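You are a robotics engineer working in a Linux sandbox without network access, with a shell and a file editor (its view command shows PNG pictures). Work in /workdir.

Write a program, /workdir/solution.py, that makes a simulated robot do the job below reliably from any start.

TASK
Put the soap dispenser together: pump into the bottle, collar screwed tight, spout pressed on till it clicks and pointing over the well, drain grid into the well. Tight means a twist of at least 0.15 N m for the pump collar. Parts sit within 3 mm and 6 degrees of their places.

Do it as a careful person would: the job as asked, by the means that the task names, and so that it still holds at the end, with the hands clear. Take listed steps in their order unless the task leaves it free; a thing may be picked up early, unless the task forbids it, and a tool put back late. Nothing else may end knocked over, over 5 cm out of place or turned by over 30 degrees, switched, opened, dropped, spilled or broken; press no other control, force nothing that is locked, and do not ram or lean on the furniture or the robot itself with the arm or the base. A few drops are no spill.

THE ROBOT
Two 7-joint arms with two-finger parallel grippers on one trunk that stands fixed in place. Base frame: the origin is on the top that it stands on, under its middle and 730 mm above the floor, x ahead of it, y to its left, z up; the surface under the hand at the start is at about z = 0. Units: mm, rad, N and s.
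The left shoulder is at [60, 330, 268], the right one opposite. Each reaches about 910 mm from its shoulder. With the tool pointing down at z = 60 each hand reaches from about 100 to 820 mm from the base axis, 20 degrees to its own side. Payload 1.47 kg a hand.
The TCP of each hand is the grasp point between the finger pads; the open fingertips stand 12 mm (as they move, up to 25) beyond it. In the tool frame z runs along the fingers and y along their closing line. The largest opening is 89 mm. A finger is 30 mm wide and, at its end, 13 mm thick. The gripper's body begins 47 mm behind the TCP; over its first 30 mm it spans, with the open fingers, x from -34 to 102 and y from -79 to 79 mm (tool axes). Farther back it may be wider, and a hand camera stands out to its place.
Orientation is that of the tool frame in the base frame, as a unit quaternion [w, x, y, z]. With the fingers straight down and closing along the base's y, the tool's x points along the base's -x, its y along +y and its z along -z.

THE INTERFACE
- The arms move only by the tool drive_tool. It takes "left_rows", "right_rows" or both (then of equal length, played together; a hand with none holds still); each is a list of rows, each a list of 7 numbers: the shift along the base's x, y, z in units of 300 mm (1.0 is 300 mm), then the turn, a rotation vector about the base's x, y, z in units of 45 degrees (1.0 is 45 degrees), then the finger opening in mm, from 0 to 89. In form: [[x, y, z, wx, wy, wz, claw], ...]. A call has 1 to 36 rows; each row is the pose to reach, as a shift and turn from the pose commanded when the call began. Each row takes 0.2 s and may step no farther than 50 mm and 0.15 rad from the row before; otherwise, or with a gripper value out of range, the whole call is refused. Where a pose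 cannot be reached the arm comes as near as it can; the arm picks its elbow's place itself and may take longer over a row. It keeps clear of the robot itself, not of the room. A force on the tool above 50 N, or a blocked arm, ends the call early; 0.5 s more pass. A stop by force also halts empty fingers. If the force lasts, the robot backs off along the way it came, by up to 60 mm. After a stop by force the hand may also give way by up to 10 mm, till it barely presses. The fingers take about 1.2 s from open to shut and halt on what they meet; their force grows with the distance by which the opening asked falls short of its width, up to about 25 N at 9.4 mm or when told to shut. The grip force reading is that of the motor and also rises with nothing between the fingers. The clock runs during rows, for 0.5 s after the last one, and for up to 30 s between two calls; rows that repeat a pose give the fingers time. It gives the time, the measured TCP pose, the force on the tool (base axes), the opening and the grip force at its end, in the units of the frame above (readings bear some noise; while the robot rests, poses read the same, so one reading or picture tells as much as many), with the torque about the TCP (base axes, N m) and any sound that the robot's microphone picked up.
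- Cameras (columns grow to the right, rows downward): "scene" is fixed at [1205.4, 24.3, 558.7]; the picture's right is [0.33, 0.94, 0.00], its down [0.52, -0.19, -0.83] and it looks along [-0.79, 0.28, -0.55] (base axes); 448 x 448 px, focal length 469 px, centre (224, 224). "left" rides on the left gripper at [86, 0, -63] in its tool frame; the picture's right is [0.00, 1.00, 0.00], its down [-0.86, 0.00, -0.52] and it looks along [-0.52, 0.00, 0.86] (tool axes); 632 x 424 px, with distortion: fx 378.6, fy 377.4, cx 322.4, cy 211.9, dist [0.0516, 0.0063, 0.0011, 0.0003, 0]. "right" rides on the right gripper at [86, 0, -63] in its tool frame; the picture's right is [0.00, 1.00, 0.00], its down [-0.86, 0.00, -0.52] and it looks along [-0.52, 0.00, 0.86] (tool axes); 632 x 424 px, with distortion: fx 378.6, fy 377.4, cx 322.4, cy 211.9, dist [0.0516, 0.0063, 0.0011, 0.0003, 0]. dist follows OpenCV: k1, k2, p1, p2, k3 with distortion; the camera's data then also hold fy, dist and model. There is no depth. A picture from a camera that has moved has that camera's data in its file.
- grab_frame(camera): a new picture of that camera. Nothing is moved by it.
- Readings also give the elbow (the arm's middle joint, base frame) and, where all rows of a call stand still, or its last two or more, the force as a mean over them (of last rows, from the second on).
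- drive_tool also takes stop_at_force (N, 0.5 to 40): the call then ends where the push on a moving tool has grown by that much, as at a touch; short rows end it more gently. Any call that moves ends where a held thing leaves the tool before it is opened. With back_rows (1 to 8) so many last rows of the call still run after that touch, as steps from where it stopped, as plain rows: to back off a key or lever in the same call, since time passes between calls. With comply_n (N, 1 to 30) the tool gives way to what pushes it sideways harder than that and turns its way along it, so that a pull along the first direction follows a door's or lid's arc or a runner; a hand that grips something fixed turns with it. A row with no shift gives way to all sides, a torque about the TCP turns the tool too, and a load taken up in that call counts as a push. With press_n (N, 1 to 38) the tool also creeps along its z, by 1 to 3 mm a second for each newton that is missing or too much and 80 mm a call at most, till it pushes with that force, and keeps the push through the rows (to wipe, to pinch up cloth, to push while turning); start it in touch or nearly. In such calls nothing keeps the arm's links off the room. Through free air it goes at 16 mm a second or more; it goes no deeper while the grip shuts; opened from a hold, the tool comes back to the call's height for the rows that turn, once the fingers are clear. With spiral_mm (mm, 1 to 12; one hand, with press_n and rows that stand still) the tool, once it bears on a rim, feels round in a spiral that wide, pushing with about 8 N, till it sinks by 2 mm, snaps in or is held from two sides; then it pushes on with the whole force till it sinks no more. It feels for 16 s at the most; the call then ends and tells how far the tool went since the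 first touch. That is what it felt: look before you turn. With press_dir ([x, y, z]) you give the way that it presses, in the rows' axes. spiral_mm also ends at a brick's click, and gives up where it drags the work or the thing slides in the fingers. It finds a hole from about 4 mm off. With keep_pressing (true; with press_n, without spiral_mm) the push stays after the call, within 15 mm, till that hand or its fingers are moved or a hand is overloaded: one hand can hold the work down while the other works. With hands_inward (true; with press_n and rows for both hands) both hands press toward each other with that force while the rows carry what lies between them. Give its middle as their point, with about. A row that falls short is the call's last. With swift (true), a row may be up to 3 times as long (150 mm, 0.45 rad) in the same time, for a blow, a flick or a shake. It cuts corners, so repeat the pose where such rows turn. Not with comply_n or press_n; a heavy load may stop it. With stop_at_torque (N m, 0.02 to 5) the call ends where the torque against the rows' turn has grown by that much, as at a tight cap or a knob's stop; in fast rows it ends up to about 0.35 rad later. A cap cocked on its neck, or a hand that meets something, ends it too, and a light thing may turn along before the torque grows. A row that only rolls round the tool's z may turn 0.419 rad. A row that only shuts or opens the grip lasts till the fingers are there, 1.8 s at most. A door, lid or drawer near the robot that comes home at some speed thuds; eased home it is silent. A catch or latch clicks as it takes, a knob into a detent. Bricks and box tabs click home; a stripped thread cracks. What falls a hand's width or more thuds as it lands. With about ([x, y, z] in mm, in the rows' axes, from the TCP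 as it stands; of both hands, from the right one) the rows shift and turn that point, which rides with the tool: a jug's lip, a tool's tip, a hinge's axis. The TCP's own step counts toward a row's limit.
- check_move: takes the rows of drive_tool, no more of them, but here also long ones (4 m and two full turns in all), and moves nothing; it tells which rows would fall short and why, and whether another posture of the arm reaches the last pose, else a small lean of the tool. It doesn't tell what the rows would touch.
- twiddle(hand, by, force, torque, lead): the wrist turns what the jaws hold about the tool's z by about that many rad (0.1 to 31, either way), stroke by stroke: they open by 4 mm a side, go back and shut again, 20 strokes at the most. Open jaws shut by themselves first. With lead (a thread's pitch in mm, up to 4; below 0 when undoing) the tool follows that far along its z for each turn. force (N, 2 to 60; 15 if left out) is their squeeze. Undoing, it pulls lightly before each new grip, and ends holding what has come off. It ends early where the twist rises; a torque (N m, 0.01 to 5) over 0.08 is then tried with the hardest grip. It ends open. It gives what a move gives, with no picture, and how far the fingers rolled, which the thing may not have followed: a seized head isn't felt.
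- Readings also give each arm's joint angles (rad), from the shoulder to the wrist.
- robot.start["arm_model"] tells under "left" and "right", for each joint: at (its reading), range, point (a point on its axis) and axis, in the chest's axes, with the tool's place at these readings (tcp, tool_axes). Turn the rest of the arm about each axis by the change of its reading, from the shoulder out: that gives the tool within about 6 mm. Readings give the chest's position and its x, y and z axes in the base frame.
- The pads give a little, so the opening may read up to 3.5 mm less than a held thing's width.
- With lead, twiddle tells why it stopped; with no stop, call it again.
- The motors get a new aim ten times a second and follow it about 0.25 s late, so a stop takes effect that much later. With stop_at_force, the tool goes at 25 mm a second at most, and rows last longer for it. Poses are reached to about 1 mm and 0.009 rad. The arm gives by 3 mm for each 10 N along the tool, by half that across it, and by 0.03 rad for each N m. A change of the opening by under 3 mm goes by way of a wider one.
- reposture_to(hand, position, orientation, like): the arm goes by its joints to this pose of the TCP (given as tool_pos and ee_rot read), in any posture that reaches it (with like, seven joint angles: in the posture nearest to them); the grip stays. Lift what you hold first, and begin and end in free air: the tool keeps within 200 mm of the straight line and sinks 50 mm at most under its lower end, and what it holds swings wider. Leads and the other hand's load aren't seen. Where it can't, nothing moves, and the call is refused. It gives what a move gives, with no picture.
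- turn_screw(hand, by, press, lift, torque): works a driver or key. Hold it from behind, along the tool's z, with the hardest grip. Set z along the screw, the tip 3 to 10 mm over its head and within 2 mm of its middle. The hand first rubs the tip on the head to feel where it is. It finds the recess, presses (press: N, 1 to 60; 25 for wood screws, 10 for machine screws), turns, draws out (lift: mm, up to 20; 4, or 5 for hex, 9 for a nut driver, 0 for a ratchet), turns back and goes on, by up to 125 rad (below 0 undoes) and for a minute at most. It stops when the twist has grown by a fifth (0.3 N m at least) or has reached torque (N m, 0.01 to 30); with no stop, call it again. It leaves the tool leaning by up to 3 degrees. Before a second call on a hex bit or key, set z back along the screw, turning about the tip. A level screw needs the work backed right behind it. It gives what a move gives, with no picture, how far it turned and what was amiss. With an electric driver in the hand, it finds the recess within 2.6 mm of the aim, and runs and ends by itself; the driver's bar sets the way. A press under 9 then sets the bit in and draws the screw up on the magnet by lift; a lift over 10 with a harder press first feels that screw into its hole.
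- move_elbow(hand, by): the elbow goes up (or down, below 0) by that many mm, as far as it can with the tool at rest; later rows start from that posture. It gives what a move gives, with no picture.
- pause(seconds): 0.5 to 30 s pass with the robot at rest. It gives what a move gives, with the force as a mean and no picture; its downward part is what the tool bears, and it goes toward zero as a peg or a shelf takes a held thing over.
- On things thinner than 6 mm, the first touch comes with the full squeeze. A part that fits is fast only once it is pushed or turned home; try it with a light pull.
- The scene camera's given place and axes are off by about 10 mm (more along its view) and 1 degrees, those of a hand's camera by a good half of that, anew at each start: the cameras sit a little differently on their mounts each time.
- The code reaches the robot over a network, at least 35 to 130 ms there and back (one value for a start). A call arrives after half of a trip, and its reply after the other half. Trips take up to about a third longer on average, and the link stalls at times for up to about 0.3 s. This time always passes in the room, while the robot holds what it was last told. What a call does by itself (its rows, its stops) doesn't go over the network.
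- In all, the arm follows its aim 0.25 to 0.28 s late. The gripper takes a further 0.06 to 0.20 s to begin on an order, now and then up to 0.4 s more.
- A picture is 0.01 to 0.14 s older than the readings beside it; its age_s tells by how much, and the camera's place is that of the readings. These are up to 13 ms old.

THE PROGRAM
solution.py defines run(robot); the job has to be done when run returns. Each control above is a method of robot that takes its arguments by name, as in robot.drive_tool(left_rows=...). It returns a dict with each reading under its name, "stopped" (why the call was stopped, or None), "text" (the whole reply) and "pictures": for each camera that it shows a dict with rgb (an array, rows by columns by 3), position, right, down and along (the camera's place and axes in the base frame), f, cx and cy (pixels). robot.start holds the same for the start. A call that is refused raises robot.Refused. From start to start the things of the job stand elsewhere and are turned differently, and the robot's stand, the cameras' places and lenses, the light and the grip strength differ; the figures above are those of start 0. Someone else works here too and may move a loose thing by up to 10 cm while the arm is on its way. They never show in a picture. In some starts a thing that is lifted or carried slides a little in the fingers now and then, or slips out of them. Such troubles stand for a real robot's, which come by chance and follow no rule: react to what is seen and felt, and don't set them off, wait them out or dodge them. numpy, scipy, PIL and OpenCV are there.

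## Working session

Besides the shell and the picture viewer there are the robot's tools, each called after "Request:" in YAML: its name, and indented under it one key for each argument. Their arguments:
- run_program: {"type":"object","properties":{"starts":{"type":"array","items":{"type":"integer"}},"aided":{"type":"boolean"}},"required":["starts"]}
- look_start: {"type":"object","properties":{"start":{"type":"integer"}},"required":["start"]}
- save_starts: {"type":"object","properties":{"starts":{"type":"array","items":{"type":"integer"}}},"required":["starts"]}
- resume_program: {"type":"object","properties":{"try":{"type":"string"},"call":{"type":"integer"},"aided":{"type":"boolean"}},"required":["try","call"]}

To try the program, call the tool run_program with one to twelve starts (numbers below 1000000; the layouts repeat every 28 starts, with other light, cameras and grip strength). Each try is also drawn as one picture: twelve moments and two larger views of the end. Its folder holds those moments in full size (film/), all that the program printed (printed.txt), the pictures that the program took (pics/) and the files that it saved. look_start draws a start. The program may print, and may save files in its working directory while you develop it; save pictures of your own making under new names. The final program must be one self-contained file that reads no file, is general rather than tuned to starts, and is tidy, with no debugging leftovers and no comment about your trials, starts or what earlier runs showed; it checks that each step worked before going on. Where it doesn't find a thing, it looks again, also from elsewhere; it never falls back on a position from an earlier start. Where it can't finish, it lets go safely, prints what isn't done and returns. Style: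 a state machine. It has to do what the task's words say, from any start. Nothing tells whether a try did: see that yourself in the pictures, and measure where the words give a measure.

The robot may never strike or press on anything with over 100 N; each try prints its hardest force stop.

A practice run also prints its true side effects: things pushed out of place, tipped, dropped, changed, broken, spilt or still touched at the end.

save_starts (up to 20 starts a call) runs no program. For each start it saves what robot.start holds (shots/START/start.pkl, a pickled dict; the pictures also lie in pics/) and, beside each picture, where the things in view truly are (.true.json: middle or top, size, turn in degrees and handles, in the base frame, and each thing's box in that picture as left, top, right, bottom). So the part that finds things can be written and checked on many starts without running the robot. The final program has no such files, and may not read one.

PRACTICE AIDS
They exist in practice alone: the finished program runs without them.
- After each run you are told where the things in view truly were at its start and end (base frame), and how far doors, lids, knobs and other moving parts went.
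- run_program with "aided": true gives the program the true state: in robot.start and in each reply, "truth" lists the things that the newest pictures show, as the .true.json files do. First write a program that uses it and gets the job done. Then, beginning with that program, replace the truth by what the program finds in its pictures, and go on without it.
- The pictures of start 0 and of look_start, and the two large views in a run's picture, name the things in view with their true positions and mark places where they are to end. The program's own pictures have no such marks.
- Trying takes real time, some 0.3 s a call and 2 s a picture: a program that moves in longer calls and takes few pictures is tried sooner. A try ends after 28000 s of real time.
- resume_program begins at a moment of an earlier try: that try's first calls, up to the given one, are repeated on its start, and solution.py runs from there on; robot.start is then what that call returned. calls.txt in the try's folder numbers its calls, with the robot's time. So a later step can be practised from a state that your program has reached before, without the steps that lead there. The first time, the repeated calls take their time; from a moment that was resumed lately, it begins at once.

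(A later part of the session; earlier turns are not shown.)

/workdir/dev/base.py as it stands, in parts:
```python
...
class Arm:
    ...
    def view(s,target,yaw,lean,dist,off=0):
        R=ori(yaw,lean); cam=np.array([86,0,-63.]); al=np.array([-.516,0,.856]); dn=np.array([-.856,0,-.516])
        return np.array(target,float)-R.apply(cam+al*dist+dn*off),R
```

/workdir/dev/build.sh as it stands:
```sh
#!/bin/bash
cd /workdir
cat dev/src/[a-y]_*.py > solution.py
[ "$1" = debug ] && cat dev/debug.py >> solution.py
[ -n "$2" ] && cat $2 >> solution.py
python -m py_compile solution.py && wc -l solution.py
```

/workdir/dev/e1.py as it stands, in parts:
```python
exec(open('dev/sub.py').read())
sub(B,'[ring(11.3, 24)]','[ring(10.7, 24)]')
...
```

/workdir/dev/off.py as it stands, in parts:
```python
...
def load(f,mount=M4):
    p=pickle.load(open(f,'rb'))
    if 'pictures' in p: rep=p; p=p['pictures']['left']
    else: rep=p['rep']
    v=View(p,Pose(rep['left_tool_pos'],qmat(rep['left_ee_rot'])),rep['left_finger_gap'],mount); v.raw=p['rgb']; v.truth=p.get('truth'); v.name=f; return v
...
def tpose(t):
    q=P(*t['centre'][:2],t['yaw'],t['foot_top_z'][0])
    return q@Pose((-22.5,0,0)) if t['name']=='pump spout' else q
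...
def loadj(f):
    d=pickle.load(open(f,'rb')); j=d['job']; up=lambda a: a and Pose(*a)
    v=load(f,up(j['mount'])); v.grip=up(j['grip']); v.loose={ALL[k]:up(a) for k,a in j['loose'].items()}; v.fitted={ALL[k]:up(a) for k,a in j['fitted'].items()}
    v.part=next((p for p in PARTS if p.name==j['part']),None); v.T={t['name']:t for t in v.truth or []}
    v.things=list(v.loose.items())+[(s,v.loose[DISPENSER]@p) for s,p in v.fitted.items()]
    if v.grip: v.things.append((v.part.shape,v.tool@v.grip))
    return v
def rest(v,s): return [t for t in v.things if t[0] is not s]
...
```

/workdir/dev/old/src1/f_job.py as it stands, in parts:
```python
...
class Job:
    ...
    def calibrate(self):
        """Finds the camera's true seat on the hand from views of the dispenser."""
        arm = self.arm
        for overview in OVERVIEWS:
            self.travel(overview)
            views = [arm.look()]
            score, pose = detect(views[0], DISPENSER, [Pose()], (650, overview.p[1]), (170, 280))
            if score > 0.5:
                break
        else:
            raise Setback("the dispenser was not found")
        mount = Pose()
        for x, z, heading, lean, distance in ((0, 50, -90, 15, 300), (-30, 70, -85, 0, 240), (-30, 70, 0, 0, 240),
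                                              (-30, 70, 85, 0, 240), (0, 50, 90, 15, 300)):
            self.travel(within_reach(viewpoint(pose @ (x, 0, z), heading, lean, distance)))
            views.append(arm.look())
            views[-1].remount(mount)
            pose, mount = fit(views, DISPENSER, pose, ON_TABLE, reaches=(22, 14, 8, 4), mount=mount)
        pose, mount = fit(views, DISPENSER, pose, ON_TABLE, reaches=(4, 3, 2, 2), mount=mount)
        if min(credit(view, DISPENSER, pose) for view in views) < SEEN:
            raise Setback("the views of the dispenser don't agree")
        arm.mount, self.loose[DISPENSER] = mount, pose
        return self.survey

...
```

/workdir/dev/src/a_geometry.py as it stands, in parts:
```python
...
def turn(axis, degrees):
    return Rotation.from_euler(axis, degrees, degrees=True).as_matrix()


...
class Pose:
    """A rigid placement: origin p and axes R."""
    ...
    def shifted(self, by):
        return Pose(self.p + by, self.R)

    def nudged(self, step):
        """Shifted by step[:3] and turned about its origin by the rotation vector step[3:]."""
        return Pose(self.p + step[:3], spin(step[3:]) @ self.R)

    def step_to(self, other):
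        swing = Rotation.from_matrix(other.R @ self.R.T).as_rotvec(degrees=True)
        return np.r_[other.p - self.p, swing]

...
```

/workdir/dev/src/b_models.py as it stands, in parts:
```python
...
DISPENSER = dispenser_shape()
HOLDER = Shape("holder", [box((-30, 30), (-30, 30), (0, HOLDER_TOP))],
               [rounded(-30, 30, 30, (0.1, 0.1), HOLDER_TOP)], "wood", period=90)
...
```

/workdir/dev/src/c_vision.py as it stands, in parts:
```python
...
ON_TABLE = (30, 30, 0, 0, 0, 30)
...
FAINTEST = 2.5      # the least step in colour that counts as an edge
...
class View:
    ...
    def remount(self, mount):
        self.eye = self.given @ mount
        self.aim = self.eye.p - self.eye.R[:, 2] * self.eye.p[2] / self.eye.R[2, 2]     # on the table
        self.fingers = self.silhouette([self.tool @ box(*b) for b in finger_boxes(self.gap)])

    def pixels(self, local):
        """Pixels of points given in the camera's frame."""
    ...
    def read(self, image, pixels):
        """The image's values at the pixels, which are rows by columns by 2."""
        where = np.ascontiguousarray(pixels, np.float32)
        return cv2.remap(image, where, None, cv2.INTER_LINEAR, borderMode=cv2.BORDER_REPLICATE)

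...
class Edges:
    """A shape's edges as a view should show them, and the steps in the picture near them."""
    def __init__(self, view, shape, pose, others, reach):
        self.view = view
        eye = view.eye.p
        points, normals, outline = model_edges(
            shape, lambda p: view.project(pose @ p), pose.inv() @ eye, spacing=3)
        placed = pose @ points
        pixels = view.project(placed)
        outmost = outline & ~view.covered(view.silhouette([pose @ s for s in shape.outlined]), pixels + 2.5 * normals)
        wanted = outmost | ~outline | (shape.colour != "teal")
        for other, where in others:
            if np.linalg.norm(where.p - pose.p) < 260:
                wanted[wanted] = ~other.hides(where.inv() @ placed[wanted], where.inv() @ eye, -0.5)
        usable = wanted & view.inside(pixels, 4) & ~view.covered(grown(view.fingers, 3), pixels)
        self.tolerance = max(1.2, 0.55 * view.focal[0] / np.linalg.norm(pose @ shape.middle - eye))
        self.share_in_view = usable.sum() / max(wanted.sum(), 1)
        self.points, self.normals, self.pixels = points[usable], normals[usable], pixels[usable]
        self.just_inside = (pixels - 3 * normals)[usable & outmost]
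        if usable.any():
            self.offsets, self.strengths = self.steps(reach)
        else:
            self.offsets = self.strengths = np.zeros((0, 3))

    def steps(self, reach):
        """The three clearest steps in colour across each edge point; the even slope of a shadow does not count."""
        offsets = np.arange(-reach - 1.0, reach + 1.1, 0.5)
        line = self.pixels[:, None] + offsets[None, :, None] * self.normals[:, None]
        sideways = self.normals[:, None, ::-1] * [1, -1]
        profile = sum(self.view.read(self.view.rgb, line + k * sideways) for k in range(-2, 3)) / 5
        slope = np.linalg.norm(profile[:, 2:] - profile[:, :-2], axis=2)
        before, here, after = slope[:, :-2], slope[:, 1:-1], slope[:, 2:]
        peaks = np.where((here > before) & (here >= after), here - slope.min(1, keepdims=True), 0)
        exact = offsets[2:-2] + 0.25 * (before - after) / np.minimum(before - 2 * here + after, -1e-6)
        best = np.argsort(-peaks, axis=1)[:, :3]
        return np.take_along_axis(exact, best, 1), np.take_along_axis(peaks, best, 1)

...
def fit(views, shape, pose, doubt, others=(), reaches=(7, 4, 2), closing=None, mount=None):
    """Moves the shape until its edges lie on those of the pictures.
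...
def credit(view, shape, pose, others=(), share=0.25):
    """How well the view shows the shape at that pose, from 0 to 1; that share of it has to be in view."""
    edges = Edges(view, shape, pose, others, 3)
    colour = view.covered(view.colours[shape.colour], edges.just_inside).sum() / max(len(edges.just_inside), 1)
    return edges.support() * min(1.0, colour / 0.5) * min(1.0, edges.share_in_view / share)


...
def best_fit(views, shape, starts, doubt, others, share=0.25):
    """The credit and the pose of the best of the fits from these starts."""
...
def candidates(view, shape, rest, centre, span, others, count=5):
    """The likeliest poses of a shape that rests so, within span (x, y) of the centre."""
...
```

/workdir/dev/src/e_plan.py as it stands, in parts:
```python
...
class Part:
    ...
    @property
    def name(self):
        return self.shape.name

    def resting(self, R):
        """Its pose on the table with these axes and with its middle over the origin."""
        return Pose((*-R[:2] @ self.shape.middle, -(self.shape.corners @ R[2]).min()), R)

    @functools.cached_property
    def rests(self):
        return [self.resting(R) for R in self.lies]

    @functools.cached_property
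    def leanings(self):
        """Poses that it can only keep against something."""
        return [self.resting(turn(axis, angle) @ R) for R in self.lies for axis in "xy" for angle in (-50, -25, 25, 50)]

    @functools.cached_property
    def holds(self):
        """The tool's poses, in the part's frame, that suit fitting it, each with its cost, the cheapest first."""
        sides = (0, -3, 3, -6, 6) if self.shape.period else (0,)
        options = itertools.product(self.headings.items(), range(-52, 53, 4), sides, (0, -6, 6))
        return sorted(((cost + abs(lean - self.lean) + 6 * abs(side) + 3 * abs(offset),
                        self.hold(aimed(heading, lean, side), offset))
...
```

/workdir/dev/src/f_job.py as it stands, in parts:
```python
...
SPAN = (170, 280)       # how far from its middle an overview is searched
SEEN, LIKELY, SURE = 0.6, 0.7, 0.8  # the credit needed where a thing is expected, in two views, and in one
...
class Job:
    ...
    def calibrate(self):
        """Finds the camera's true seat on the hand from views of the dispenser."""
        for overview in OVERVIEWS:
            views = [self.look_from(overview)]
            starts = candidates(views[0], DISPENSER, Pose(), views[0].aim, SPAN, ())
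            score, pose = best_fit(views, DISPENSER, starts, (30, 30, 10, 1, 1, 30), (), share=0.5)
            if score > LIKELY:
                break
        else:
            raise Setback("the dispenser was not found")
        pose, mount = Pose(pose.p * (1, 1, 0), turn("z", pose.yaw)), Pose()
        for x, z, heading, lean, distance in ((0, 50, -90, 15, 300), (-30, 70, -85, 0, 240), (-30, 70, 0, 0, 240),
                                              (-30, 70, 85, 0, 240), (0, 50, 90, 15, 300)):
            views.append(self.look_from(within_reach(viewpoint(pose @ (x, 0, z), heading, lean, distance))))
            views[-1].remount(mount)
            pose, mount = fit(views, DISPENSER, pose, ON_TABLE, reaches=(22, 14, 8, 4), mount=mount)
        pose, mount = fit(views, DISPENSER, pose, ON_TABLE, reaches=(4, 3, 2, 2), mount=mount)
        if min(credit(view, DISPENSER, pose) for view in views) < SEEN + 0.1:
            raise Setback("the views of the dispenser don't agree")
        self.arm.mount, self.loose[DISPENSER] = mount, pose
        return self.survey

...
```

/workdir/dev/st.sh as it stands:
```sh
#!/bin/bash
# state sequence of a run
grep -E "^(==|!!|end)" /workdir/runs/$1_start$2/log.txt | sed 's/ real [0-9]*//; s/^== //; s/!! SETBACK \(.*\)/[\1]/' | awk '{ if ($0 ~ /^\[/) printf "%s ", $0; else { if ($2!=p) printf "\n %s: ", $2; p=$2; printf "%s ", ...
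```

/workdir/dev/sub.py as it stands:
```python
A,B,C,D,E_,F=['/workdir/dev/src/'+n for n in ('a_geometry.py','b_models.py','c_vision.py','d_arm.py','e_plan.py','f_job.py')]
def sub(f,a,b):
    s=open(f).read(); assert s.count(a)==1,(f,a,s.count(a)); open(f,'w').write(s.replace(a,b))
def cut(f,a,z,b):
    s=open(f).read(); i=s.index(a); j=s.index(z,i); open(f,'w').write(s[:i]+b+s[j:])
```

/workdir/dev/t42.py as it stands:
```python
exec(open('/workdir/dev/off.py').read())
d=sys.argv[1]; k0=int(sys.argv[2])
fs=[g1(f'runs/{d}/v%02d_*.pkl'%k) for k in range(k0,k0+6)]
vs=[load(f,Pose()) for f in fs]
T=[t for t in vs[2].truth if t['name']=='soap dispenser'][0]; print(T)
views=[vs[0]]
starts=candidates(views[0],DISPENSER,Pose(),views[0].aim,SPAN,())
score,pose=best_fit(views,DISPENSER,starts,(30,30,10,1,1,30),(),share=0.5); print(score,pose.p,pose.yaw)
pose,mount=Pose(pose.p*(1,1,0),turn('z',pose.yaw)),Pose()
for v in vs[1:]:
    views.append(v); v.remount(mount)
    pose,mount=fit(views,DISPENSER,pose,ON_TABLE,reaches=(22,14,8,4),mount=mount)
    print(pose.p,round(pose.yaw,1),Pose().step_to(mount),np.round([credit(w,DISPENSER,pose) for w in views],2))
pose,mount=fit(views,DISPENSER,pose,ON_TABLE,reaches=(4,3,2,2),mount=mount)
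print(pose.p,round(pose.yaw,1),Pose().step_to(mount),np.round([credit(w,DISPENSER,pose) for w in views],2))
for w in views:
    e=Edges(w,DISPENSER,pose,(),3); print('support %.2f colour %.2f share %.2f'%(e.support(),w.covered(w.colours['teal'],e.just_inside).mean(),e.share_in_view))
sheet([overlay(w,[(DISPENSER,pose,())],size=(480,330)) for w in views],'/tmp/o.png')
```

View /tmp/o.png

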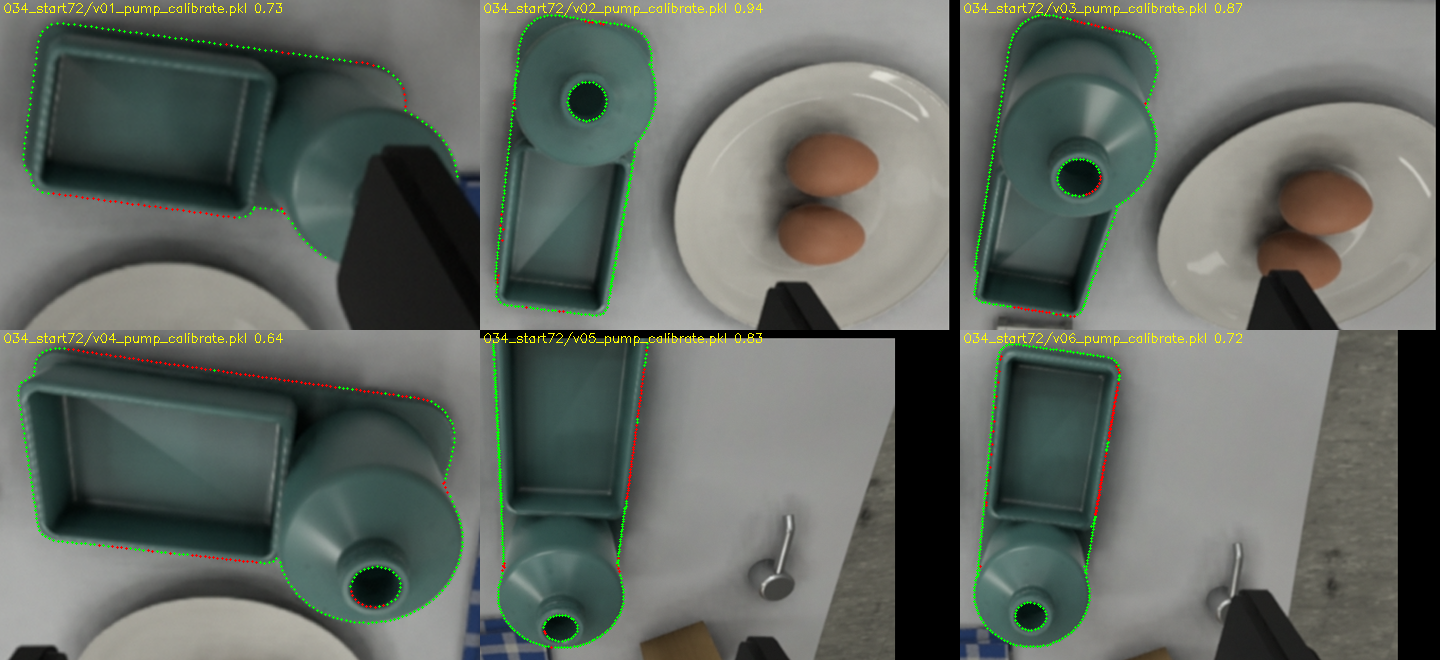

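```bash
cd /workdir; cat >> dev/t42.py <<'EOF'
for k in (3,0,5):
    w=views[k]; e=Edges(w,DISPENSER,pose,(),3); hit=((np.abs(e.offsets)<e.tolerance)&(e.strengths>FAINTEST)).any(1)
    m=np.nonzero(~hit)[0]; print('view',k,'tol',e.tolerance,len(m),len(hit))
    for i in m[::max(len(m)//7,1)]:
        o=np.arange(-6,6.1,1); prof=w.read(w.rgb,(e.pixels[i]+o[:,None]*e.normals[i])[None])[0]
        print(e.points[i].round(1),e.offsets[i][0].round(1),e.strengths[i][0].round(1),'R',prof[:,0].round().astype(int),'G-R',(prof[:,1]-prof[:,0]).round().astype(int))
w=views[3]; e=Edges(w,DISPENSER,pose,(),3); lo=e.pixels.min(0).astype(int)-10
cv2.imwrite('/tmp/o2.png',cv2.resize(np.clip(w.raw[lo[1]:lo[1]+90,lo[0]:lo[0]+200].astype(int)*1.6,0,255).astype(np.uint8),None,fx=5,fy=5,interpolation=cv2.INTER_NEAREST)[:,:,::-1])
EOF
timeout 200 python dev/t42.py 034_start72 1 | tail -28
```

```text
support 0.64 colour 1.00 share 1.00
support 0.83 colour 0.99 share 0.88
support 0.72 colour 1.00 share 1.00
view 3 tol 1.2 112 311
[-103.    -3.7    6.5] 0.2 2.2 R [ 87  90  94  98 101 103 103 104 105 106 107 109 112] G-R [6 6 6 6 6 5 3 2 2 2 1 1 1]
[ 56.5 -45.    1.5] -1.3 6.7 R [38 41 40 39 43 49 54 58 62 65 69 72 75] G-R [10 10  9  9  7  5  3  2  1  1  1  1  1]
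[ 22.8 -45.    1.5] -1.9 5.0 R [29 32 32 34 40 46 52 56 60 64 68 72 76] G-R [ 9  9 10  9  8  5  3  2  1  1  1  1  1]
[-13.  -45.    1.5] -2.4 2.2 R [26 28 30 34 39 43 46 50 53 58 62 66 70] G-R [11 11 11 10  7  5  3  2  2  1  1  1  0]
[-55.2 -45.    1.5] -1.8 1.7 R [ 36  38  39  41  44  48  51  55  62  72  85  96 102] G-R [14 14 13 11  8  5  2  1  1  1  0  0  0]
[-0.5 39.6 37.4] -3.5 0.0 R [ 33  42  54  67  79  89  98 106 110 112 111 108 103] G-R [20 21 22 23 22 18 12  7  4  2  1  1  1]
[58.  39.6 37.4] -5.0 0.0 R [ 37  47  64  84 101 113 126 135 139 141 143 143 145] G-R [21 22 23 22 20 16 10  5  2  1  1  1  1]
view 0 tol 1.2 46 173
[-102.2  -28.2    6.5] 1.5 8.1 R [ 92  92  93  94  93  90  86  90  95 100 103 106 108] G-R [7 7 8 9 9 7 5 4 2 1 0 0 1]
[-76.9 -45.    1.5] -2.2 11.7 R [69 69 69 65 57 53 55 61 67 74 81 87 92] G-R [7 7 8 8 7 6 4 3 1 0 0 0 1]
[-8.5 40.2 36. ] -3.1 25.7 R [ 20  26  36  50  66  80  93 102 107 108 107 106 105] G-R [16 17 18 19 18 14 10  6  4  2  2  2  2]
[ 9.4 40.2 36. ] -3.2 23.4 R [ 26  33  44  58  73  87 100 108 111 111 109 108 106] G-R [18 19 20 21 19 16 11  7  4  3  3  2  1]
[27.4 40.2 36. ] -3.1 23.9 R [ 28  34  44  58  71  83  93 100 105 107 108 107 106] G-R [19 20 20 20 19 15 10  6  3  2  2  2  2]
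[45.3 40.2 36. ] -3.0 22.9 R [ 29  35  45  57  71  85  98 108 112 113 113 113 113] G-R [19 20 21 21 19 15 10  6  3  2  2  2  2]
[63.3 40.2 36. ] -3.9 0.0 R [ 29  35  46  59  73  87 101 113 118 119 119 119 119] G-R [19 20 21 22 21 16 11  6  3  3  3  3  3]
[81.3 40.2 36. ] -3.3 0.0 R [ 25  32  43  57  72  86  99 109 114 119 121 122 125] G-R [17 19 20 21 19 15 10  6  3  2  2  2  2]
view 5 tol 1.2 91 324
[ 85.9 -45.    6.5] 1.4 12.3 R [ 52  63  73  76  72  68  69  78  89  96 100 103 107] G-R [25 27 28 28 27 23 16  9  5  3  2  2  2]
[ 50.2 -45.    6.5] -1.5 10.2 R [59 68 75 76 72 68 66 67 70 73 76 80 83] G-R [28 28 27 27 26 22 16 10  6  4  3  3  3]
[  6.4 -45.    6.5] -1.6 9.7 R [57 66 73 75 72 68 68 71 75 77 78 79 80] G-R [26 27 28 27 25 21 15  9  4  2  1  1  1]
[ 82.8 -40.2  36. ] 1.4 8.2 R [ 54  64  73  75  72  69  71  79  87  94  98 102 105] G-R [25 27 28 28 26 21 15  9  5  3  2  1  1]
[ 51.8 -40.2  36. ] -1.5 10.8 R [59 68 76 77 73 68 66 67 70 73 76 80 83] G-R [28 28 28 27 26 22 16 10  6  4  3  3  3]
[ 13.7 -40.2  36. ] -1.6 9.5 R [58 66 72 74 71 68 68 71 74 76 78 79 80] G-R [26 27 28 28 26 21 15  9  4  2  1  2  2]
[ 7.2 40.2 36. ] 1.5 18.7 R [ 50  61  70  76  76  74  75  85 100 110 117 119 119] G-R [21 24 26 26 24 22 18 13  8  4  2  2  2]
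```

```bash
cd /workdir; cat > dev/t43.py <<'EOF'
exec(open('/workdir/dev/off.py').read())
mode=sys.argv[1]
def peaks_of(profile,offsets,count):
    slope=np.linalg.norm(profile[:,2:]-profile[:,:-2],axis=2)
    before,here,after=slope[:,:-2],slope[:,1:-1],slope[:,2:]
    peaks=np.where((here>before)&(here>=after),here-slope.min(1,keepdims=True),0)
    exact=offsets[2:-2]+0.25*(before-after)/np.minimum(before-2*here+after,-1e-6)
    best=np.argsort(-peaks,axis=1)[:,:count]
    return np.take_along_axis(exact,best,1),np.take_along_axis(peaks,best,1)
def steps(self,reach):
    offsets=np.arange(-reach-1.0,reach+1.1,0.5)
    line=self.pixels[:,None]+offsets[None,:,None]*self.normals[:,None]
    sideways=self.normals[:,None,::-1]*[1,-1]
    profile=sum(self.view.read(self.view.rgb,line+k*sideways) for k in range(-2,3))/5
    if mode=='old': return peaks_of(profile,offsets,3)
    if mode.startswith('w'):
        g=profile.mean(2,keepdims=True); a,b=map(float,mode[1:].split(','))
        return peaks_of(a*g+b*(profile-g),offsets,3)
    a=peaks_of(profile,offsets,3); b=peaks_of(float(mode[1:])*(profile[...,1:2]-profile[...,:1]),offsets,1)
    return np.c_[a[0],b[0]],np.c_[a[1],b[1]]
Edges.steps=steps
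out={}
for d in sorted(glob.glob('runs/027_start*')+glob.glob('runs/03[34]_start*')):
    fs=[glob.glob(f'{d}/v%02d_*calibrate.pkl'%k) for k in range(1,7)]
    if not all(fs): continue
    vs=[load(f[0],Pose()) for f in fs]
    T=[t for t in vs[2].truth if t['name']=='soap dispenser'][0]; tp=tpose(T)
    views=[vs[0]]
    score,pose=best_fit(views,DISPENSER,[tp.shifted((3,-3,0))],(30,30,10,1,1,30),(),share=0.5)
    pose,mount=Pose(pose.p*(1,1,0),turn('z',pose.yaw)),Pose()
    for v in vs[1:]:
        views.append(v); v.remount(mount)
        pose,mount=fit(views,DISPENSER,pose,ON_TABLE,reaches=(22,14,8,4),mount=mount)
    pose,mount=fit(views,DISPENSER,pose,ON_TABLE,reaches=(4,3,2,2),mount=mount)
    cr=[credit(w,DISPENSER,pose) for w in views]
    single=[tp.step_to(fit([w],DISPENSER,pose,ON_TABLE)[0])[:2]-tp.step_to(pose)[:2] for w in views[1:]]
    wrong=max(credit(w,DISPENSER,pose.shifted((3,3,0))) for w in views)
    out[d[5:]]=np.r_[tp.step_to(pose)[[0,1,5]],score,min(cr),np.mean(cr),np.sqrt((np.array(single)**2).sum(1).mean()),wrong,Pose().step_to(mount)]
pickle.dump(out,open(f'/tmp/cal_{mode}.pkl','wb'))
A=np.array(list(out.values()))
print('%-7s'%mode,len(A),'err mean',A[:,:3].mean(0),'sd',A[:,:3].std(0),'first',np.sort(A[:,3])[:3],'min',np.sort(A[:,4])[:4],'mean',np.sort(A[:,5])[:2],A[:,5].mean().round(2),'single',A[:,6].mean().round(2),A[:,6].max().round(2),'wrong',A[:,7].max().round(2))
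EOF
(for m in old c2 w0.5,4; do timeout 270 python dev/t43.py $m; done > /tmp/a.txt 2>&1 &
for m in w1,3 w0.25,4 c3; do timeout 270 python dev/t43.py $m; done > /tmp/b.txt 2>&1; wait); cat /tmp/a.txt /tmp/b.txt
```

```text
old     36 err mean [-0.13 -0.17  0.03] sd [0.53 0.49 0.4 ] first [0.39 0.54 0.59] min [0.64 0.67 0.71 0.72] mean [0.79 0.8 ] 0.89 single 0.32 0.74 wrong 0.68
c2      36 err mean [-0.07 -0.11 -0.08] sd [0.51 0.52 0.34] first [0.44 0.57 0.59] min [0.8  0.83 0.84 0.84] mean [0.95 0.95] 0.97 single 0.24 0.37 wrong 0.7
w0.5,4  36 err mean [-0.1  -0.13 -0.07] sd [0.51 0.51 0.33] first [0.54 0.72 0.83] min [0.71 0.75 0.76 0.79] mean [0.89 0.9 ] 0.94 single 0.25 0.37 wrong 0.54
w1,3    36 err mean [-0.1  -0.15 -0.03] sd [0.5  0.48 0.37] first [0.42 0.51 0.6 ] min [0.68 0.73 0.74 0.75] mean [0.87 0.87] 0.92 single 0.24 0.38 wrong 0.7
w0.25,4 36 err mean [-0.1  -0.11 -0.1 ] sd [0.5  0.51 0.33] first [0.77 0.79 0.81] min [0.72 0.8  0.82 0.83] mean [0.91 0.92] 0.95 single 0.26 0.38 wrong 0.37
c3      36 err mean [-0.08 -0.11 -0.1 ] sd [0.51 0.52 0.34] first [0.45 0.6  0.61] min [0.83 0.87 0.87 0.87] mean [0.96 0.96] 0.98 single 0.25 0.4 wrong 0.7
```

```bash
cd /workdir; (for m in w0.1,4 w0.25,6; do timeout 270 python dev/t43.py $m; done > /tmp/a.txt 2>&1 &
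for m in w0.15,6 w0.15,3; do timeout 270 python dev/t43.py $m; done > /tmp/b.txt 2>&1; wait); cat /tmp/a.txt /tmp/b.txt
python - <<'EOF'
s=open('/workdir/dev/t43.py').read()
open('/workdir/dev/t44.py','w').write(s[:s.index('out={}')]+'''
cal=pickle.load(open(f'/tmp/cal_{mode}.pkl','rb')); res={}
for d,c in list(cal.items())[::2]:
    mount=Pose().nudged(c[8:])
    for f in sorted(glob.glob(f'runs/{d}/v*.pkl'))[:60]:
        st=f.split('_')[-1][:-4]
        if st not in ('survey','align','inspect','screw'): continue
        v=loadj(f); v.remount(mount)
        for shape in (DISPENSER,HOLDER):
            if shape is HOLDER and st!='survey' or NM[shape] not in v.T: continue
            tp=tpose(v.T[NM[shape]]); others=rest(v,shape)
            e=Edges(v,shape,tp,others,3)
            if len(e.points)<(175 if st=='align' else 40) or e.share_in_view<0.5*(st=='survey'): continue
            sc,p=best_fit([v],shape,[tp.shifted((1.5,-1.5,0))],ON_TABLE,others,0.15)
            res.setdefault((shape.name,st),[]).append(np.r_[sc,tp.step_to(p)[[0,1,5]],credit(v,shape,p.shifted((3,3,0)),others,0.15)])
for k,A in sorted(res.items()):
    A=np.array(A); print('%-8s'%mode,k,len(A),'credit low',np.sort(A[:,0])[:3],'med %.2f'%np.median(A[:,0]),'err',A[:,1:4].mean(0),'sd',A[:,1:4].std(0),'max',np.abs(A[:,1:4]).max(0),'wrong %.2f'%np.percentile(A[:,4],95))
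''')
EOF
(timeout 300 python dev/t44.py old > /tmp/a.txt 2>&1 & timeout 300 python dev/t44.py w0.25,4 > /tmp/b.txt 2>&1; wait); cat /tmp/a.txt /tmp/b.txt
```

```text
w0.1,4  36 err mean [-0.1  -0.09 -0.1 ] sd [0.5  0.51 0.33] first [0.2  0.77 0.78] min [0.75 0.83 0.83 0.83] mean [0.91 0.92] 0.94 single 0.28 0.39 wrong 0.31
w0.25,6 36 err mean [-0.1 -0.1 -0.1] sd [0.5  0.51 0.33] first [0.31 0.4  0.78] min [0.73 0.81 0.84 0.84] mean [0.91 0.92] 0.95 single 0.27 0.39 wrong 0.38
w0.15,6 36 err mean [-0.11 -0.09 -0.1 ] sd [0.5  0.51 0.33] first [0.32 0.53 0.77] min [0.76 0.83 0.84 0.85] mean [0.91 0.92] 0.95 single 0.28 0.4 wrong 0.34
w0.15,3 36 err mean [-0.1  -0.11 -0.1 ] sd [0.5  0.51 0.32] first [0.78 0.78 0.81] min [0.73 0.8  0.83 0.83] mean [0.91 0.92] 0.94 single 0.26 0.37 wrong 0.32
old      ('dispenser', 'align') 91 credit low [0.62 0.64 0.66] med 0.96 err [ 0.2  -0.42 -0.13] sd [0.83 0.51 0.5 ] max [2.35 1.45 1.74] wrong 0.56
old      ('dispenser', 'inspect') 162 credit low [0.51 0.64 0.67] med 0.94 err [ 0.03 -0.45 -0.04] sd [0.8  0.56 0.41] max [2.79 3.58 1.78] wrong 0.55
old      ('dispenser', 'screw') 17 credit low [0.63 0.7  0.72] med 0.95 err [ 0.02 -0.5  -0.09] sd [0.83 0.44 0.44] max [1.76 1.27 1.43] wrong 0.51
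old      ('dispenser', 'survey') 164 credit low [0.46 0.48 0.62] med 0.93 err [ 0.62 -0.58 -0.14] sd [1.02 0.99 0.61] max [3.05 4.5  1.74] wrong 0.56
old      ('holder', 'survey') 112 credit low [0.86 0.87 0.87] med 0.94 err [ 0.16 -0.57  0.07] sd [0.54 0.67 0.32] max [1.3  2.21 0.68] wrong 0.25
w0.25,4  ('dispenser', 'align') 90 credit low [0.79 0.94 0.96] med 0.99 err [ 0.28 -0.25 -0.16] sd [0.69 0.52 0.35] max [1.63 1.64 0.72] wrong 0.28
w0.25,4  ('dispenser', 'inspect') 162 credit low [0.85 0.88 0.9 ] med 0.99 err [ 0.05 -0.21 -0.14] sd [0.62 0.6  0.35] max [1.4  2.64 0.77] wrong 0.29
w0.25,4  ('dispenser', 'screw') 17 credit low [0.97 0.97 0.97] med 0.99 err [ 0.06 -0.34 -0.31] sd [0.63 0.43 0.28] max [1.47 1.01 0.68] wrong 0.25
w0.25,4  ('dispenser', 'survey') 164 credit low [0.93 0.93 0.93] med 0.99 err [ 0.01  0.22 -0.11] sd [0.88 0.92 0.37] max [2.22 2.83 0.95] wrong 0.31
w0.25,4  ('holder', 'survey') 112 credit low [0.84 0.85 0.85] med 1.00 err [ 0.11 -0.79 -0.08] sd [0.56 0.92 0.37] max [1.4  2.91 0.81] wrong 0.13
```

```bash
cd /workdir; cp -r dev/src dev/old/src7; python - <<'EOF'
exec(open('dev/sub.py').read())
sub(C, '''    @functools.cached_property
    def colours(self):''', '''    @functools.cached_property
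    def hues(self):
        """The picture with strong colours and weak shading, in which a dark thing stands out from its shadow."""
        grey = self.rgb.mean(2, keepdims=True)
        return 4 * (self.rgb - grey) + grey / 4

    @functools.cached_property
    def colours(self):''')
sub(C, "self.offsets, self.strengths = self.steps(reach)", 'self.offsets, self.strengths = self.steps(view.hues if shape.colour == "teal" else view.rgb, reach)')
sub(C, "def steps(self, reach):", "def steps(self, image, reach):")
sub(C, "self.view.read(self.view.rgb, line + k * sideways)", "self.view.read(image, line + k * sideways)")
sub(F, "for view in views) < SEEN + 0.1:", "for view in views) < SEEN:")
EOF
cat > dev/t45.py <<'EOF'
exec(open('/workdir/dev/off.py').read())
out=[]
for d in sorted(glob.glob('runs/02[2478]_start*')+glob.glob('runs/03[34]_start*'))[int(sys.argv[1])::2]:
    fs=[glob.glob(f'{d}/v%02d_*calibrate.pkl'%k) for k in range(1,7)]
    if not all(fs): continue
    vs=[load(f[0],Pose()) for f in fs]; views=[vs[0]]
    score,pose=best_fit(views,DISPENSER,candidates(vs[0],DISPENSER,Pose(),vs[0].aim,SPAN,()),(30,30,10,1,1,30),(),share=0.5)
    pose,mount=Pose(pose.p*(1,1,0),turn('z',pose.yaw)),Pose()
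    for v in vs[1:]:
        views.append(v); v.remount(mount)
        pose,mount=fit(views,DISPENSER,pose,ON_TABLE,reaches=(22,14,8,4),mount=mount)
    pose,mount=fit(views,DISPENSER,pose,ON_TABLE,reaches=(4,3,2,2),mount=mount)
    out.append((round(score,2),round(min(credit(w,DISPENSER,pose) for w in views),2),d[5:]))
print(len(out),'first',[(float(a),c) for a,b,c in sorted(out)[:4]],'min',[(float(b),c) for a,b,c in sorted(out,key=lambda o:o[1])[:4]])
EOF
(timeout 400 python dev/t45.py 0 > /tmp/a.txt 2>&1 & timeout 400 python dev/t45.py 1 > /tmp/b.txt 2>&1; wait); cat /tmp/a.txt /tmp/b.txt
```

```text
32 first [(0.91, '034_start80'), (0.95, '033_start56'), (0.96, '034_start72'), (0.96, '033_start64')] min [(0.63, '022_start22'), (0.71, '027_start28'), (0.78, '024_start24'), (0.82, '028_start50')]
32 first [(0.84, '033_start69'), (0.85, '033_start60'), (0.93, '033_start71'), (0.94, '028_start41')] min [(0.0, '024_start25'), (0.78, '022_start21'), (0.79, '022_start19'), (0.79, '022_start23')]
```

Request:
save_starts:
  starts: [2020,2021,2022,2023,2024,2025,2026,2027,2028,2029,2030,2031,2032,2033,2034,2035,2036,2037,2038,2039]

```text
shots/2020: start.pkl, pics/000_scene.true.json, pics/000_right.true.json, pics/000_left.true.json
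shots/2021: start.pkl, pics/000_scene.true.json, pics/000_right.true.json, pics/000_left.true.json
shots/2022: start.pkl, pics/000_scene.true.json, pics/000_right.true.json, pics/000_left.true.json
shots/2023: start.pkl, pics/000_scene.true.json, pics/000_right.true.json, pics/000_left.true.json
shots/2024: start.pkl, pics/000_scene.true.json, pics/000_right.true.json, pics/000_left.true.json
shots/2025: start.pkl, pics/000_scene.true.json, pics/000_right.true.json, pics/000_left.true.json
shots/2026: start.pkl, pics/000_scene.true.json, pics/000_right.true.json, pics/000_left.true.json
shots/2027: start.pkl, pics/000_scene.true.json, pics/000_right.true.json, pics/000_left.true.json
shots/2028: start.pkl, pics/000_scene.true.json, pics/000_right.true.json, pics/000_left.true.json
shots/2029: start.pkl, pics/000_scene.true.json, pics/000_right.true.json, pics/000_left.true.json
shots/2030: start.pkl, pics/000_scene.true.json, pics/000_right.true.json, pics/000_left.true.json
shots/2031: start.pkl, pics/000_scene.true.json, pics/000_right.true.json, pics/000_left.true.json
shots/2032: start.pkl, pics/000_scene.true.json, pics/000_right.true.json, pics/000_left.true.json
shots/2033: start.pkl, pics/000_scene.true.json, pics/000_right.true.json, pics/000_left.true.json
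shots/2034: start.pkl, pics/000_scene.true.json, pics/000_right.true.json, pics/000_left.true.json
shots/2035: start.pkl, pics/000_scene.true.json, pics/000_right.true.json, pics/000_left.true.json
shots/2036: start.pkl, pics/000_scene.true.json, pics/000_right.true.json, pics/000_left.true.json
shots/2037: start.pkl, pics/000_scene.true.json, pics/000_right.true.json, pics/000_left.true.json
shots/2038: start.pkl, pics/000_scene.true.json, pics/000_right.true.json, pics/000_left.true.json
shots/2039: start.pkl, pics/000_scene.true.json, pics/000_right.true.json, pics/000_left.true.json
```

Request:
save_starts:
  starts: [2040,2041,2042,2043,2044,2045,2046,2047,2048,2049,2050,2051,2052,2053,2054,2055,2056,2057,2058,2059]

```text
shots/2040: start.pkl, pics/000_scene.true.json, pics/000_right.true.json, pics/000_left.true.json
shots/2041: start.pkl, pics/000_scene.true.json, pics/000_right.true.json, pics/000_left.true.json
shots/2042: start.pkl, pics/000_scene.true.json, pics/000_right.true.json, pics/000_left.true.json
shots/2043: start.pkl, pics/000_scene.true.json, pics/000_right.true.json, pics/000_left.true.json
shots/2044: start.pkl, pics/000_scene.true.json, pics/000_right.true.json, pics/000_left.true.json
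shots/2045: start.pkl, pics/000_scene.true.json, pics/000_right.true.json, pics/000_left.true.json
shots/2046: start.pkl, pics/000_scene.true.json, pics/000_right.true.json, pics/000_left.true.json
shots/2047: start.pkl, pics/000_scene.true.json, pics/000_right.true.json, pics/000_left.true.json
shots/2048: start.pkl, pics/000_scene.true.json, pics/000_right.true.json, pics/000_left.true.json
shots/2049: start.pkl, pics/000_scene.true.json, pics/000_right.true.json, pics/000_left.true.json
shots/2050: start.pkl, pics/000_scene.true.json, pics/000_right.true.json, pics/000_left.true.json
shots/2051: start.pkl, pics/000_scene.true.json, pics/000_right.true.json, pics/000_left.true.json
shots/2052: start.pkl, pics/000_scene.true.json, pics/000_right.true.json, pics/000_left.true.json
shots/2053: start.pkl, pics/000_scene.true.json, pics/000_right.true.json, pics/000_left.true.json
shots/2054: start.pkl, pics/000_scene.true.json, pics/000_right.true.json, pics/000_left.true.json
shots/2055: start.pkl, pics/000_scene.true.json, pics/000_right.true.json, pics/000_left.true.json
shots/2056: start.pkl, pics/000_scene.true.json, pics/000_right.true.json, pics/000_left.true.json
shots/2057: start.pkl, pics/000_scene.true.json, pics/000_right.true.json, pics/000_left.true.json
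shots/2058: start.pkl, pics/000_scene.true.json, pics/000_right.true.json, pics/000_left.true.json
shots/2059: start.pkl, pics/000_scene.true.json, pics/000_right.true.json, pics/000_left.true.json
```

Request:
save_starts:
  starts: [2060,2061,2062,2063,2064,2065,2066,2067,2068,2069,2070,2071,2072,2073,2074,2075,2076,2077,2078,2079]

```text
shots/2060: start.pkl, pics/000_scene.true.json, pics/000_right.true.json, pics/000_left.true.json
shots/2061: start.pkl, pics/000_scene.true.json, pics/000_right.true.json, pics/000_left.true.json
shots/2062: start.pkl, pics/000_scene.true.json, pics/000_right.true.json, pics/000_left.true.json
shots/2063: start.pkl, pics/000_scene.true.json, pics/000_right.true.json, pics/000_left.true.json
shots/2064: start.pkl, pics/000_scene.true.json, pics/000_right.true.json, pics/000_left.true.json
shots/2065: start.pkl, pics/000_scene.true.json, pics/000_right.true.json, pics/000_left.true.json
shots/2066: start.pkl, pics/000_scene.true.json, pics/000_right.true.json, pics/000_left.true.json
shots/2067: start.pkl, pics/000_scene.true.json, pics/000_right.true.json, pics/000_left.true.json
shots/2068: start.pkl, pics/000_scene.true.json, pics/000_right.true.json, pics/000_left.true.json
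shots/2069: start.pkl, pics/000_scene.true.json, pics/000_right.true.json, pics/000_left.true.json
shots/2070: start.pkl, pics/000_scene.true.json, pics/000_right.true.json, pics/000_left.true.json
shots/2071: start.pkl, pics/000_scene.true.json, pics/000_right.true.json, pics/000_left.true.json
shots/2072: start.pkl, pics/000_scene.true.json, pics/000_right.true.json, pics/000_left.true.json
shots/2073: start.pkl, pics/000_scene.true.json, pics/000_right.true.json, pics/000_left.true.json
shots/2074: start.pkl, pics/000_scene.true.json, pics/000_right.true.json, pics/000_left.true.json
shots/2075: start.pkl, pics/000_scene.true.json, pics/000_right.true.json, pics/000_left.true.json
shots/2076: start.pkl, pics/000_scene.true.json, pics/000_right.true.json, pics/000_left.true.json
shots/2077: start.pkl, pics/000_scene.true.json, pics/000_right.true.json, pics/000_left.true.json
shots/2078: start.pkl, pics/000_scene.true.json, pics/000_right.true.json, pics/000_left.true.json
shots/2079: start.pkl, pics/000_scene.true.json, pics/000_right.true.json, pics/000_left.true.json
```

Request:
save_starts:
  starts: [2080,2081,2082,2083,2084,2085,2086,2087,2088,2089,2090,2091,2092,2093,2094,2095,2096,2097,2098,2099]

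```text
shots/2080: start.pkl, pics/000_scene.true.json, pics/000_right.true.json, pics/000_left.true.json
shots/2081: start.pkl, pics/000_scene.true.json, pics/000_right.true.json, pics/000_left.true.json
shots/2082: start.pkl, pics/000_scene.true.json, pics/000_right.true.json, pics/000_left.true.json
shots/2083: start.pkl, pics/000_scene.true.json, pics/000_right.true.json, pics/000_left.true.json
shots/2084: start.pkl, pics/000_scene.true.json, pics/000_right.true.json, pics/000_left.true.json
shots/2085: start.pkl, pics/000_scene.true.json, pics/000_right.true.json, pics/000_left.true.json
shots/2086: start.pkl, pics/000_scene.true.json, pics/000_right.true.json, pics/000_left.true.json
shots/2087: start.pkl, pics/000_scene.true.json, pics/000_right.true.json, pics/000_left.true.json
shots/2088: start.pkl, pics/000_scene.true.json, pics/000_right.true.json, pics/000_left.true.json
shots/2089: start.pkl, pics/000_scene.true.json, pics/000_right.true.json, pics/000_left.true.json
shots/2090: start.pkl, pics/000_scene.true.json, pics/000_right.true.json, pics/000_left.true.json
shots/2091: start.pkl, pics/000_scene.true.json, pics/000_right.true.json, pics/000_left.true.json
shots/2092: start.pkl, pics/000_scene.true.json, pics/000_right.true.json, pics/000_left.true.json
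shots/2093: start.pkl, pics/000_scene.true.json, pics/000_right.true.json, pics/000_left.true.json
shots/2094: start.pkl, pics/000_scene.true.json, pics/000_right.true.json, pics/000_left.true.json
shots/2095: start.pkl, pics/000_scene.true.json, pics/000_right.true.json, pics/000_left.true.json
shots/2096: start.pkl, pics/000_scene.true.json, pics/000_right.true.json, pics/000_left.true.json
shots/2097: start.pkl, pics/000_scene.true.json, pics/000_right.true.json, pics/000_left.true.json
shots/2098: start.pkl, pics/000_scene.true.json, pics/000_right.true.json, pics/000_left.true.json
shots/2099: start.pkl, pics/000_scene.true.json, pics/000_right.true.json, pics/000_left.true.json
```

```bash
cd /workdir; dev/st.sh 024 25 | head -2 | cut -c1-200; timeout 100 python dev/t42.py 022_start22 1 | sed -n 8,14p; cat > dev/t46.py <<'EOF'
import glob,pickle,json,numpy as np,cv2
from scipy.spatial.transform import Rotation
rows=[]
fs=[(int(f.split('/')[1]),f) for f in glob.glob('shots/*/pics/000_left.png')]+[(int(f.split('/')[1].split('start')[1]),f) for f in glob.glob('runs/0[23][3-9]_start*/pics/000_left.png')]
for s,f in dict(fs).items():
    im=cv2.imread(f)[:,:,::-1].astype(np.float32); g=im.mean(2)
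    lo,hi=np.percentile(g,[55,90]); m=(g>=lo)&(g<=hi); w=np.median(im[m],0)
    noise=np.median(np.abs(g-cv2.blur(g,(5,5)))[m])*1.48
    def gr(sig): 
        b=cv2.GaussianBlur(g,(0,0),sig); return np.hypot(cv2.Sobel(b,-1,1,0),cv2.Sobel(b,-1,0,1))
    a,b=gr(0.5),gr(2.5); k=b>np.percentile(b,98.5); sharp=np.percentile(a[k],90)/np.percentile(b[k],90)
    j=json.load(open(f[:-3]+'json')); r=json.load(open(f.replace('left','right')[:-3]+'json'))
    rows.append((s,w.mean(),(w[0]-w[1])/w.mean(),(w[1]-w[2])/w.mean(),noise/w.mean()*100,sharp,j['f'],j['dist'][0],*(np.array(j['position'])+(86,0,-63)),*(np.array(r['position'])+(86,0,-63))))
A=np.array(rows); print(len(A))
for c,n in enumerate('light warm yellow noise sharp f k1 lx ly lz rx ry rz'.split(),1):
    o=A[:,c].argsort(); fmt=lambda ix:' '.join('%d:%.3g'%(A[i,0],A[i,c]) for i in ix)
    print('%-7s'%n,fmt(o[:5]),' ... med %.3g ... '%np.median(A[:,c]),fmt(o[-5:]),'| 72:%.3g'%A[A[:,0]==72][0,c])
EOF
python dev/t46.py
```

```text
 pump: prepare calibrate survey pick [forced drop] recover survey search pick carry align insert release inspect 
[601.77 319.71   0.  ] 90.8 [ 3.73 -3.47 -7.62  0.04 -0.15  0.05] [1.   0.8  0.98 0.63 0.65 0.98]
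support 1.00 colour 1.00 share 0.95
support 0.80 colour 0.99 share 0.83
support 0.97 colour 1.00 share 0.84
support 0.76 colour 1.00 share 0.21
support 0.65 colour 1.00 share 0.60
support 0.98 colour 1.00 share 1.00
184
light   13:91.7 76:111 2011:124 2054:124 38:128  ... med 154 ...  2002:195 2003:199 61:202 2036:205 2058:210 | 72:156
warm    31:-0.0879 2031:-0.0805 35:-0.0723 2053:-0.0642 2015:-0.0592  ... med 0 ...  60:0.0865 2029:0.0893 2087:0.094 2052:0.124 2050:0.135 | 72:0
yellow  2081:-0.126 31:-0.0879 26:-0.0809 2031:-0.0805 17:-0.0788  ... med -0.00622 ...  2052:0.0619 2080:0.0682 2029:0.0683 2091:0.0807 2050:0.105 | 72:0.0192
noise   2034:0.357 31:0.369 2092:0.378 2029:0.384 2002:0.384  ... med 0.474 ...  2039:0.586 38:0.587 2011:0.606 76:0.624 13:0.732 | 72:0.443
sharp   2082:1.73 2051:1.8 2050:1.82 2099:1.84 2042:1.84  ... med 2.3 ...  37:3.01 2024:3.02 2058:3.04 19:3.16 2028:3.58 | 72:2.12
f       2094:379 3:379 2019:379 2031:379 2035:379  ... med 379 ...  46:379 83:379 53:379 80:379 44:379 | 72:379
k1      2094:0.0516 3:0.0516 2019:0.0516 2031:0.0516 2035:0.0516  ... med 0.0516 ...  46:0.0516 83:0.0516 53:0.0516 80:0.0516 44:0.0516 | 72:0.0516
lx      2006:241 2034:241 32:248 2048:248 31:251  ... med 404 ...  50:496 11:498 46:501 44:509 2058:515 | 72:347
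ly      69:262 2059:268 2003:269 2087:269 2:270  ... med 363 ...  31:681 32:683 2048:684 2034:688 2006:688 | 72:306
lz      58:252 2091:254 2084:254 2026:254 34:254  ... med 305 ...  2087:363 2067:363 2012:363 24:363 14:363 | 72:349
rx      2078:384 2085:384 2082:385 2045:385 2050:385  ... med 462 ...  2016:545 5:551 51:555 33:564 60:577 | 72:422
ry      2088:-500 72:-498 2086:-493 2094:-473 22:-472  ... med -31.1 ...  2009:22.1 11:23.8 2006:25 53:26.6 2013:30.3 | 72:-498
rz      10:254 2000:254 44:254 2005:255 2090:255  ... med 314 ...  79:361 42:361 29:361 2074:362 2087:362 | 72:302Traceback (most recent call last):
  File "/workdir/dev/t42.py", line 26, in <module>
    cv2.imwrite('/tmp/o2.png',cv2.resize(np.clip(w.raw[lo[1]:lo[1]+90,lo[0]:lo[0]+200].astype(int)*1.6,0,255).astype(np.uint8),None,fx=5,fy=5,interpolation=cv2.INTER_NEAREST)[:,:,::-1])
                              ~~~~~~~~~~^^^^^^^^^^^^^^^^^^^^^^^^^^^^^^^^^^^^^^^^^^^^^^^^^^^^^^^^^^^^^^^^^^^^^^^^^^^^^^^^^^^^^^^^^^^^^^^^^^^^^^^^^^^^^^^^^^^^^^^^^^^^^^^^^^^^^^
cv2.error: OpenCV(4.12.0) /io/opencv/modules/imgproc/src/resize.cpp:4208: error: (-215:Assertion failed) !ssize.empty() in function 'resize'
```

```bash
cd /workdir; head -24 runs/024_start25/log.txt | cut -c1-150 | grep -v drive; timeout 100 python dev/t42.py 024_start25 1 2>&1 | sed -n 1,14p; dev/build.sh debug
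```

```text
== prepare pump real 0
  #2 repos t9 [667.8 360.1 303.8] h-0.1 l21.8 F [0.6, 0.6, 0.2] Tz -0.01 gap 88.8 0.1 J [ 0.1  0.2 -0.1  1.8  0.1  0.8 -0.1]  
== calibrate pump real 6
['stopped', 'text', 'taken', 'truth', 'pictures']
  #4 look v01_pump_calibrate
  #6 look v02_pump_calibrate
  #8 look v03_pump_calibrate
  #10 look v04_pump_calibrate
  #12 look v05_pump_calibrate
  #14 look v06_pump_calibrate
  #16 look v07_pump_calibrate
  #18 look v08_pump_calibrate
  #20 look v09_pump_calibrate
{'name': 'soap dispenser', 'centre': [591.0, 348.0, 53.0], 'size': [206.0, 90.0, 105.0], 'yaw': 83.0, 'tilt': 0, 'foot_top_z': [0.0, 105.0]}
1.0 [592.93 343.67  -7.6 ] 82.63126967054546
[594.89 345.31   0.  ] 82.6 [ 0.06  0.79 -7.73  0.2  -0.23 -0.02] [1.   0.86]
[588.81 347.76   0.  ] 82.7 [-2.03  3.76 -6.92 -0.21 -0.27  0.01] [1.   0.78 0.99]
[586.98 349.69   0.  ] 82.8 [-3.99  5.64 -6.83 -0.19 -0.27  0.01] [0.99 0.78 0.99 0.  ]
[595.09 347.63   0.  ] 82.8 [-2.09 -3.12 -7.21 -0.31 -0.24 -0.02] [1.   0.88 0.96 0.   0.9 ]
[594.52 346.08   0.  ] 82.7 [-0.15 -2.37 -6.7  -0.33 -0.31  0.05] [1.   0.84 0.95 0.   0.89 0.95]
[594.62 345.98   0.  ] 82.8 [-0.16 -2.4  -6.75 -0.32 -0.3   0.05] [1.   0.84 0.93 0.   0.89 0.96]
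support 1.00 colour 1.00 share 1.00
support 0.84 colour 0.90 share 0.78
support 0.93 colour 1.00 share 0.83
support 0.00 colour 0.00 share 0.04
support 0.89 colour 0.90 share 0.68
support 0.96 colour 1.00 share 1.00
1741 solution.py
```

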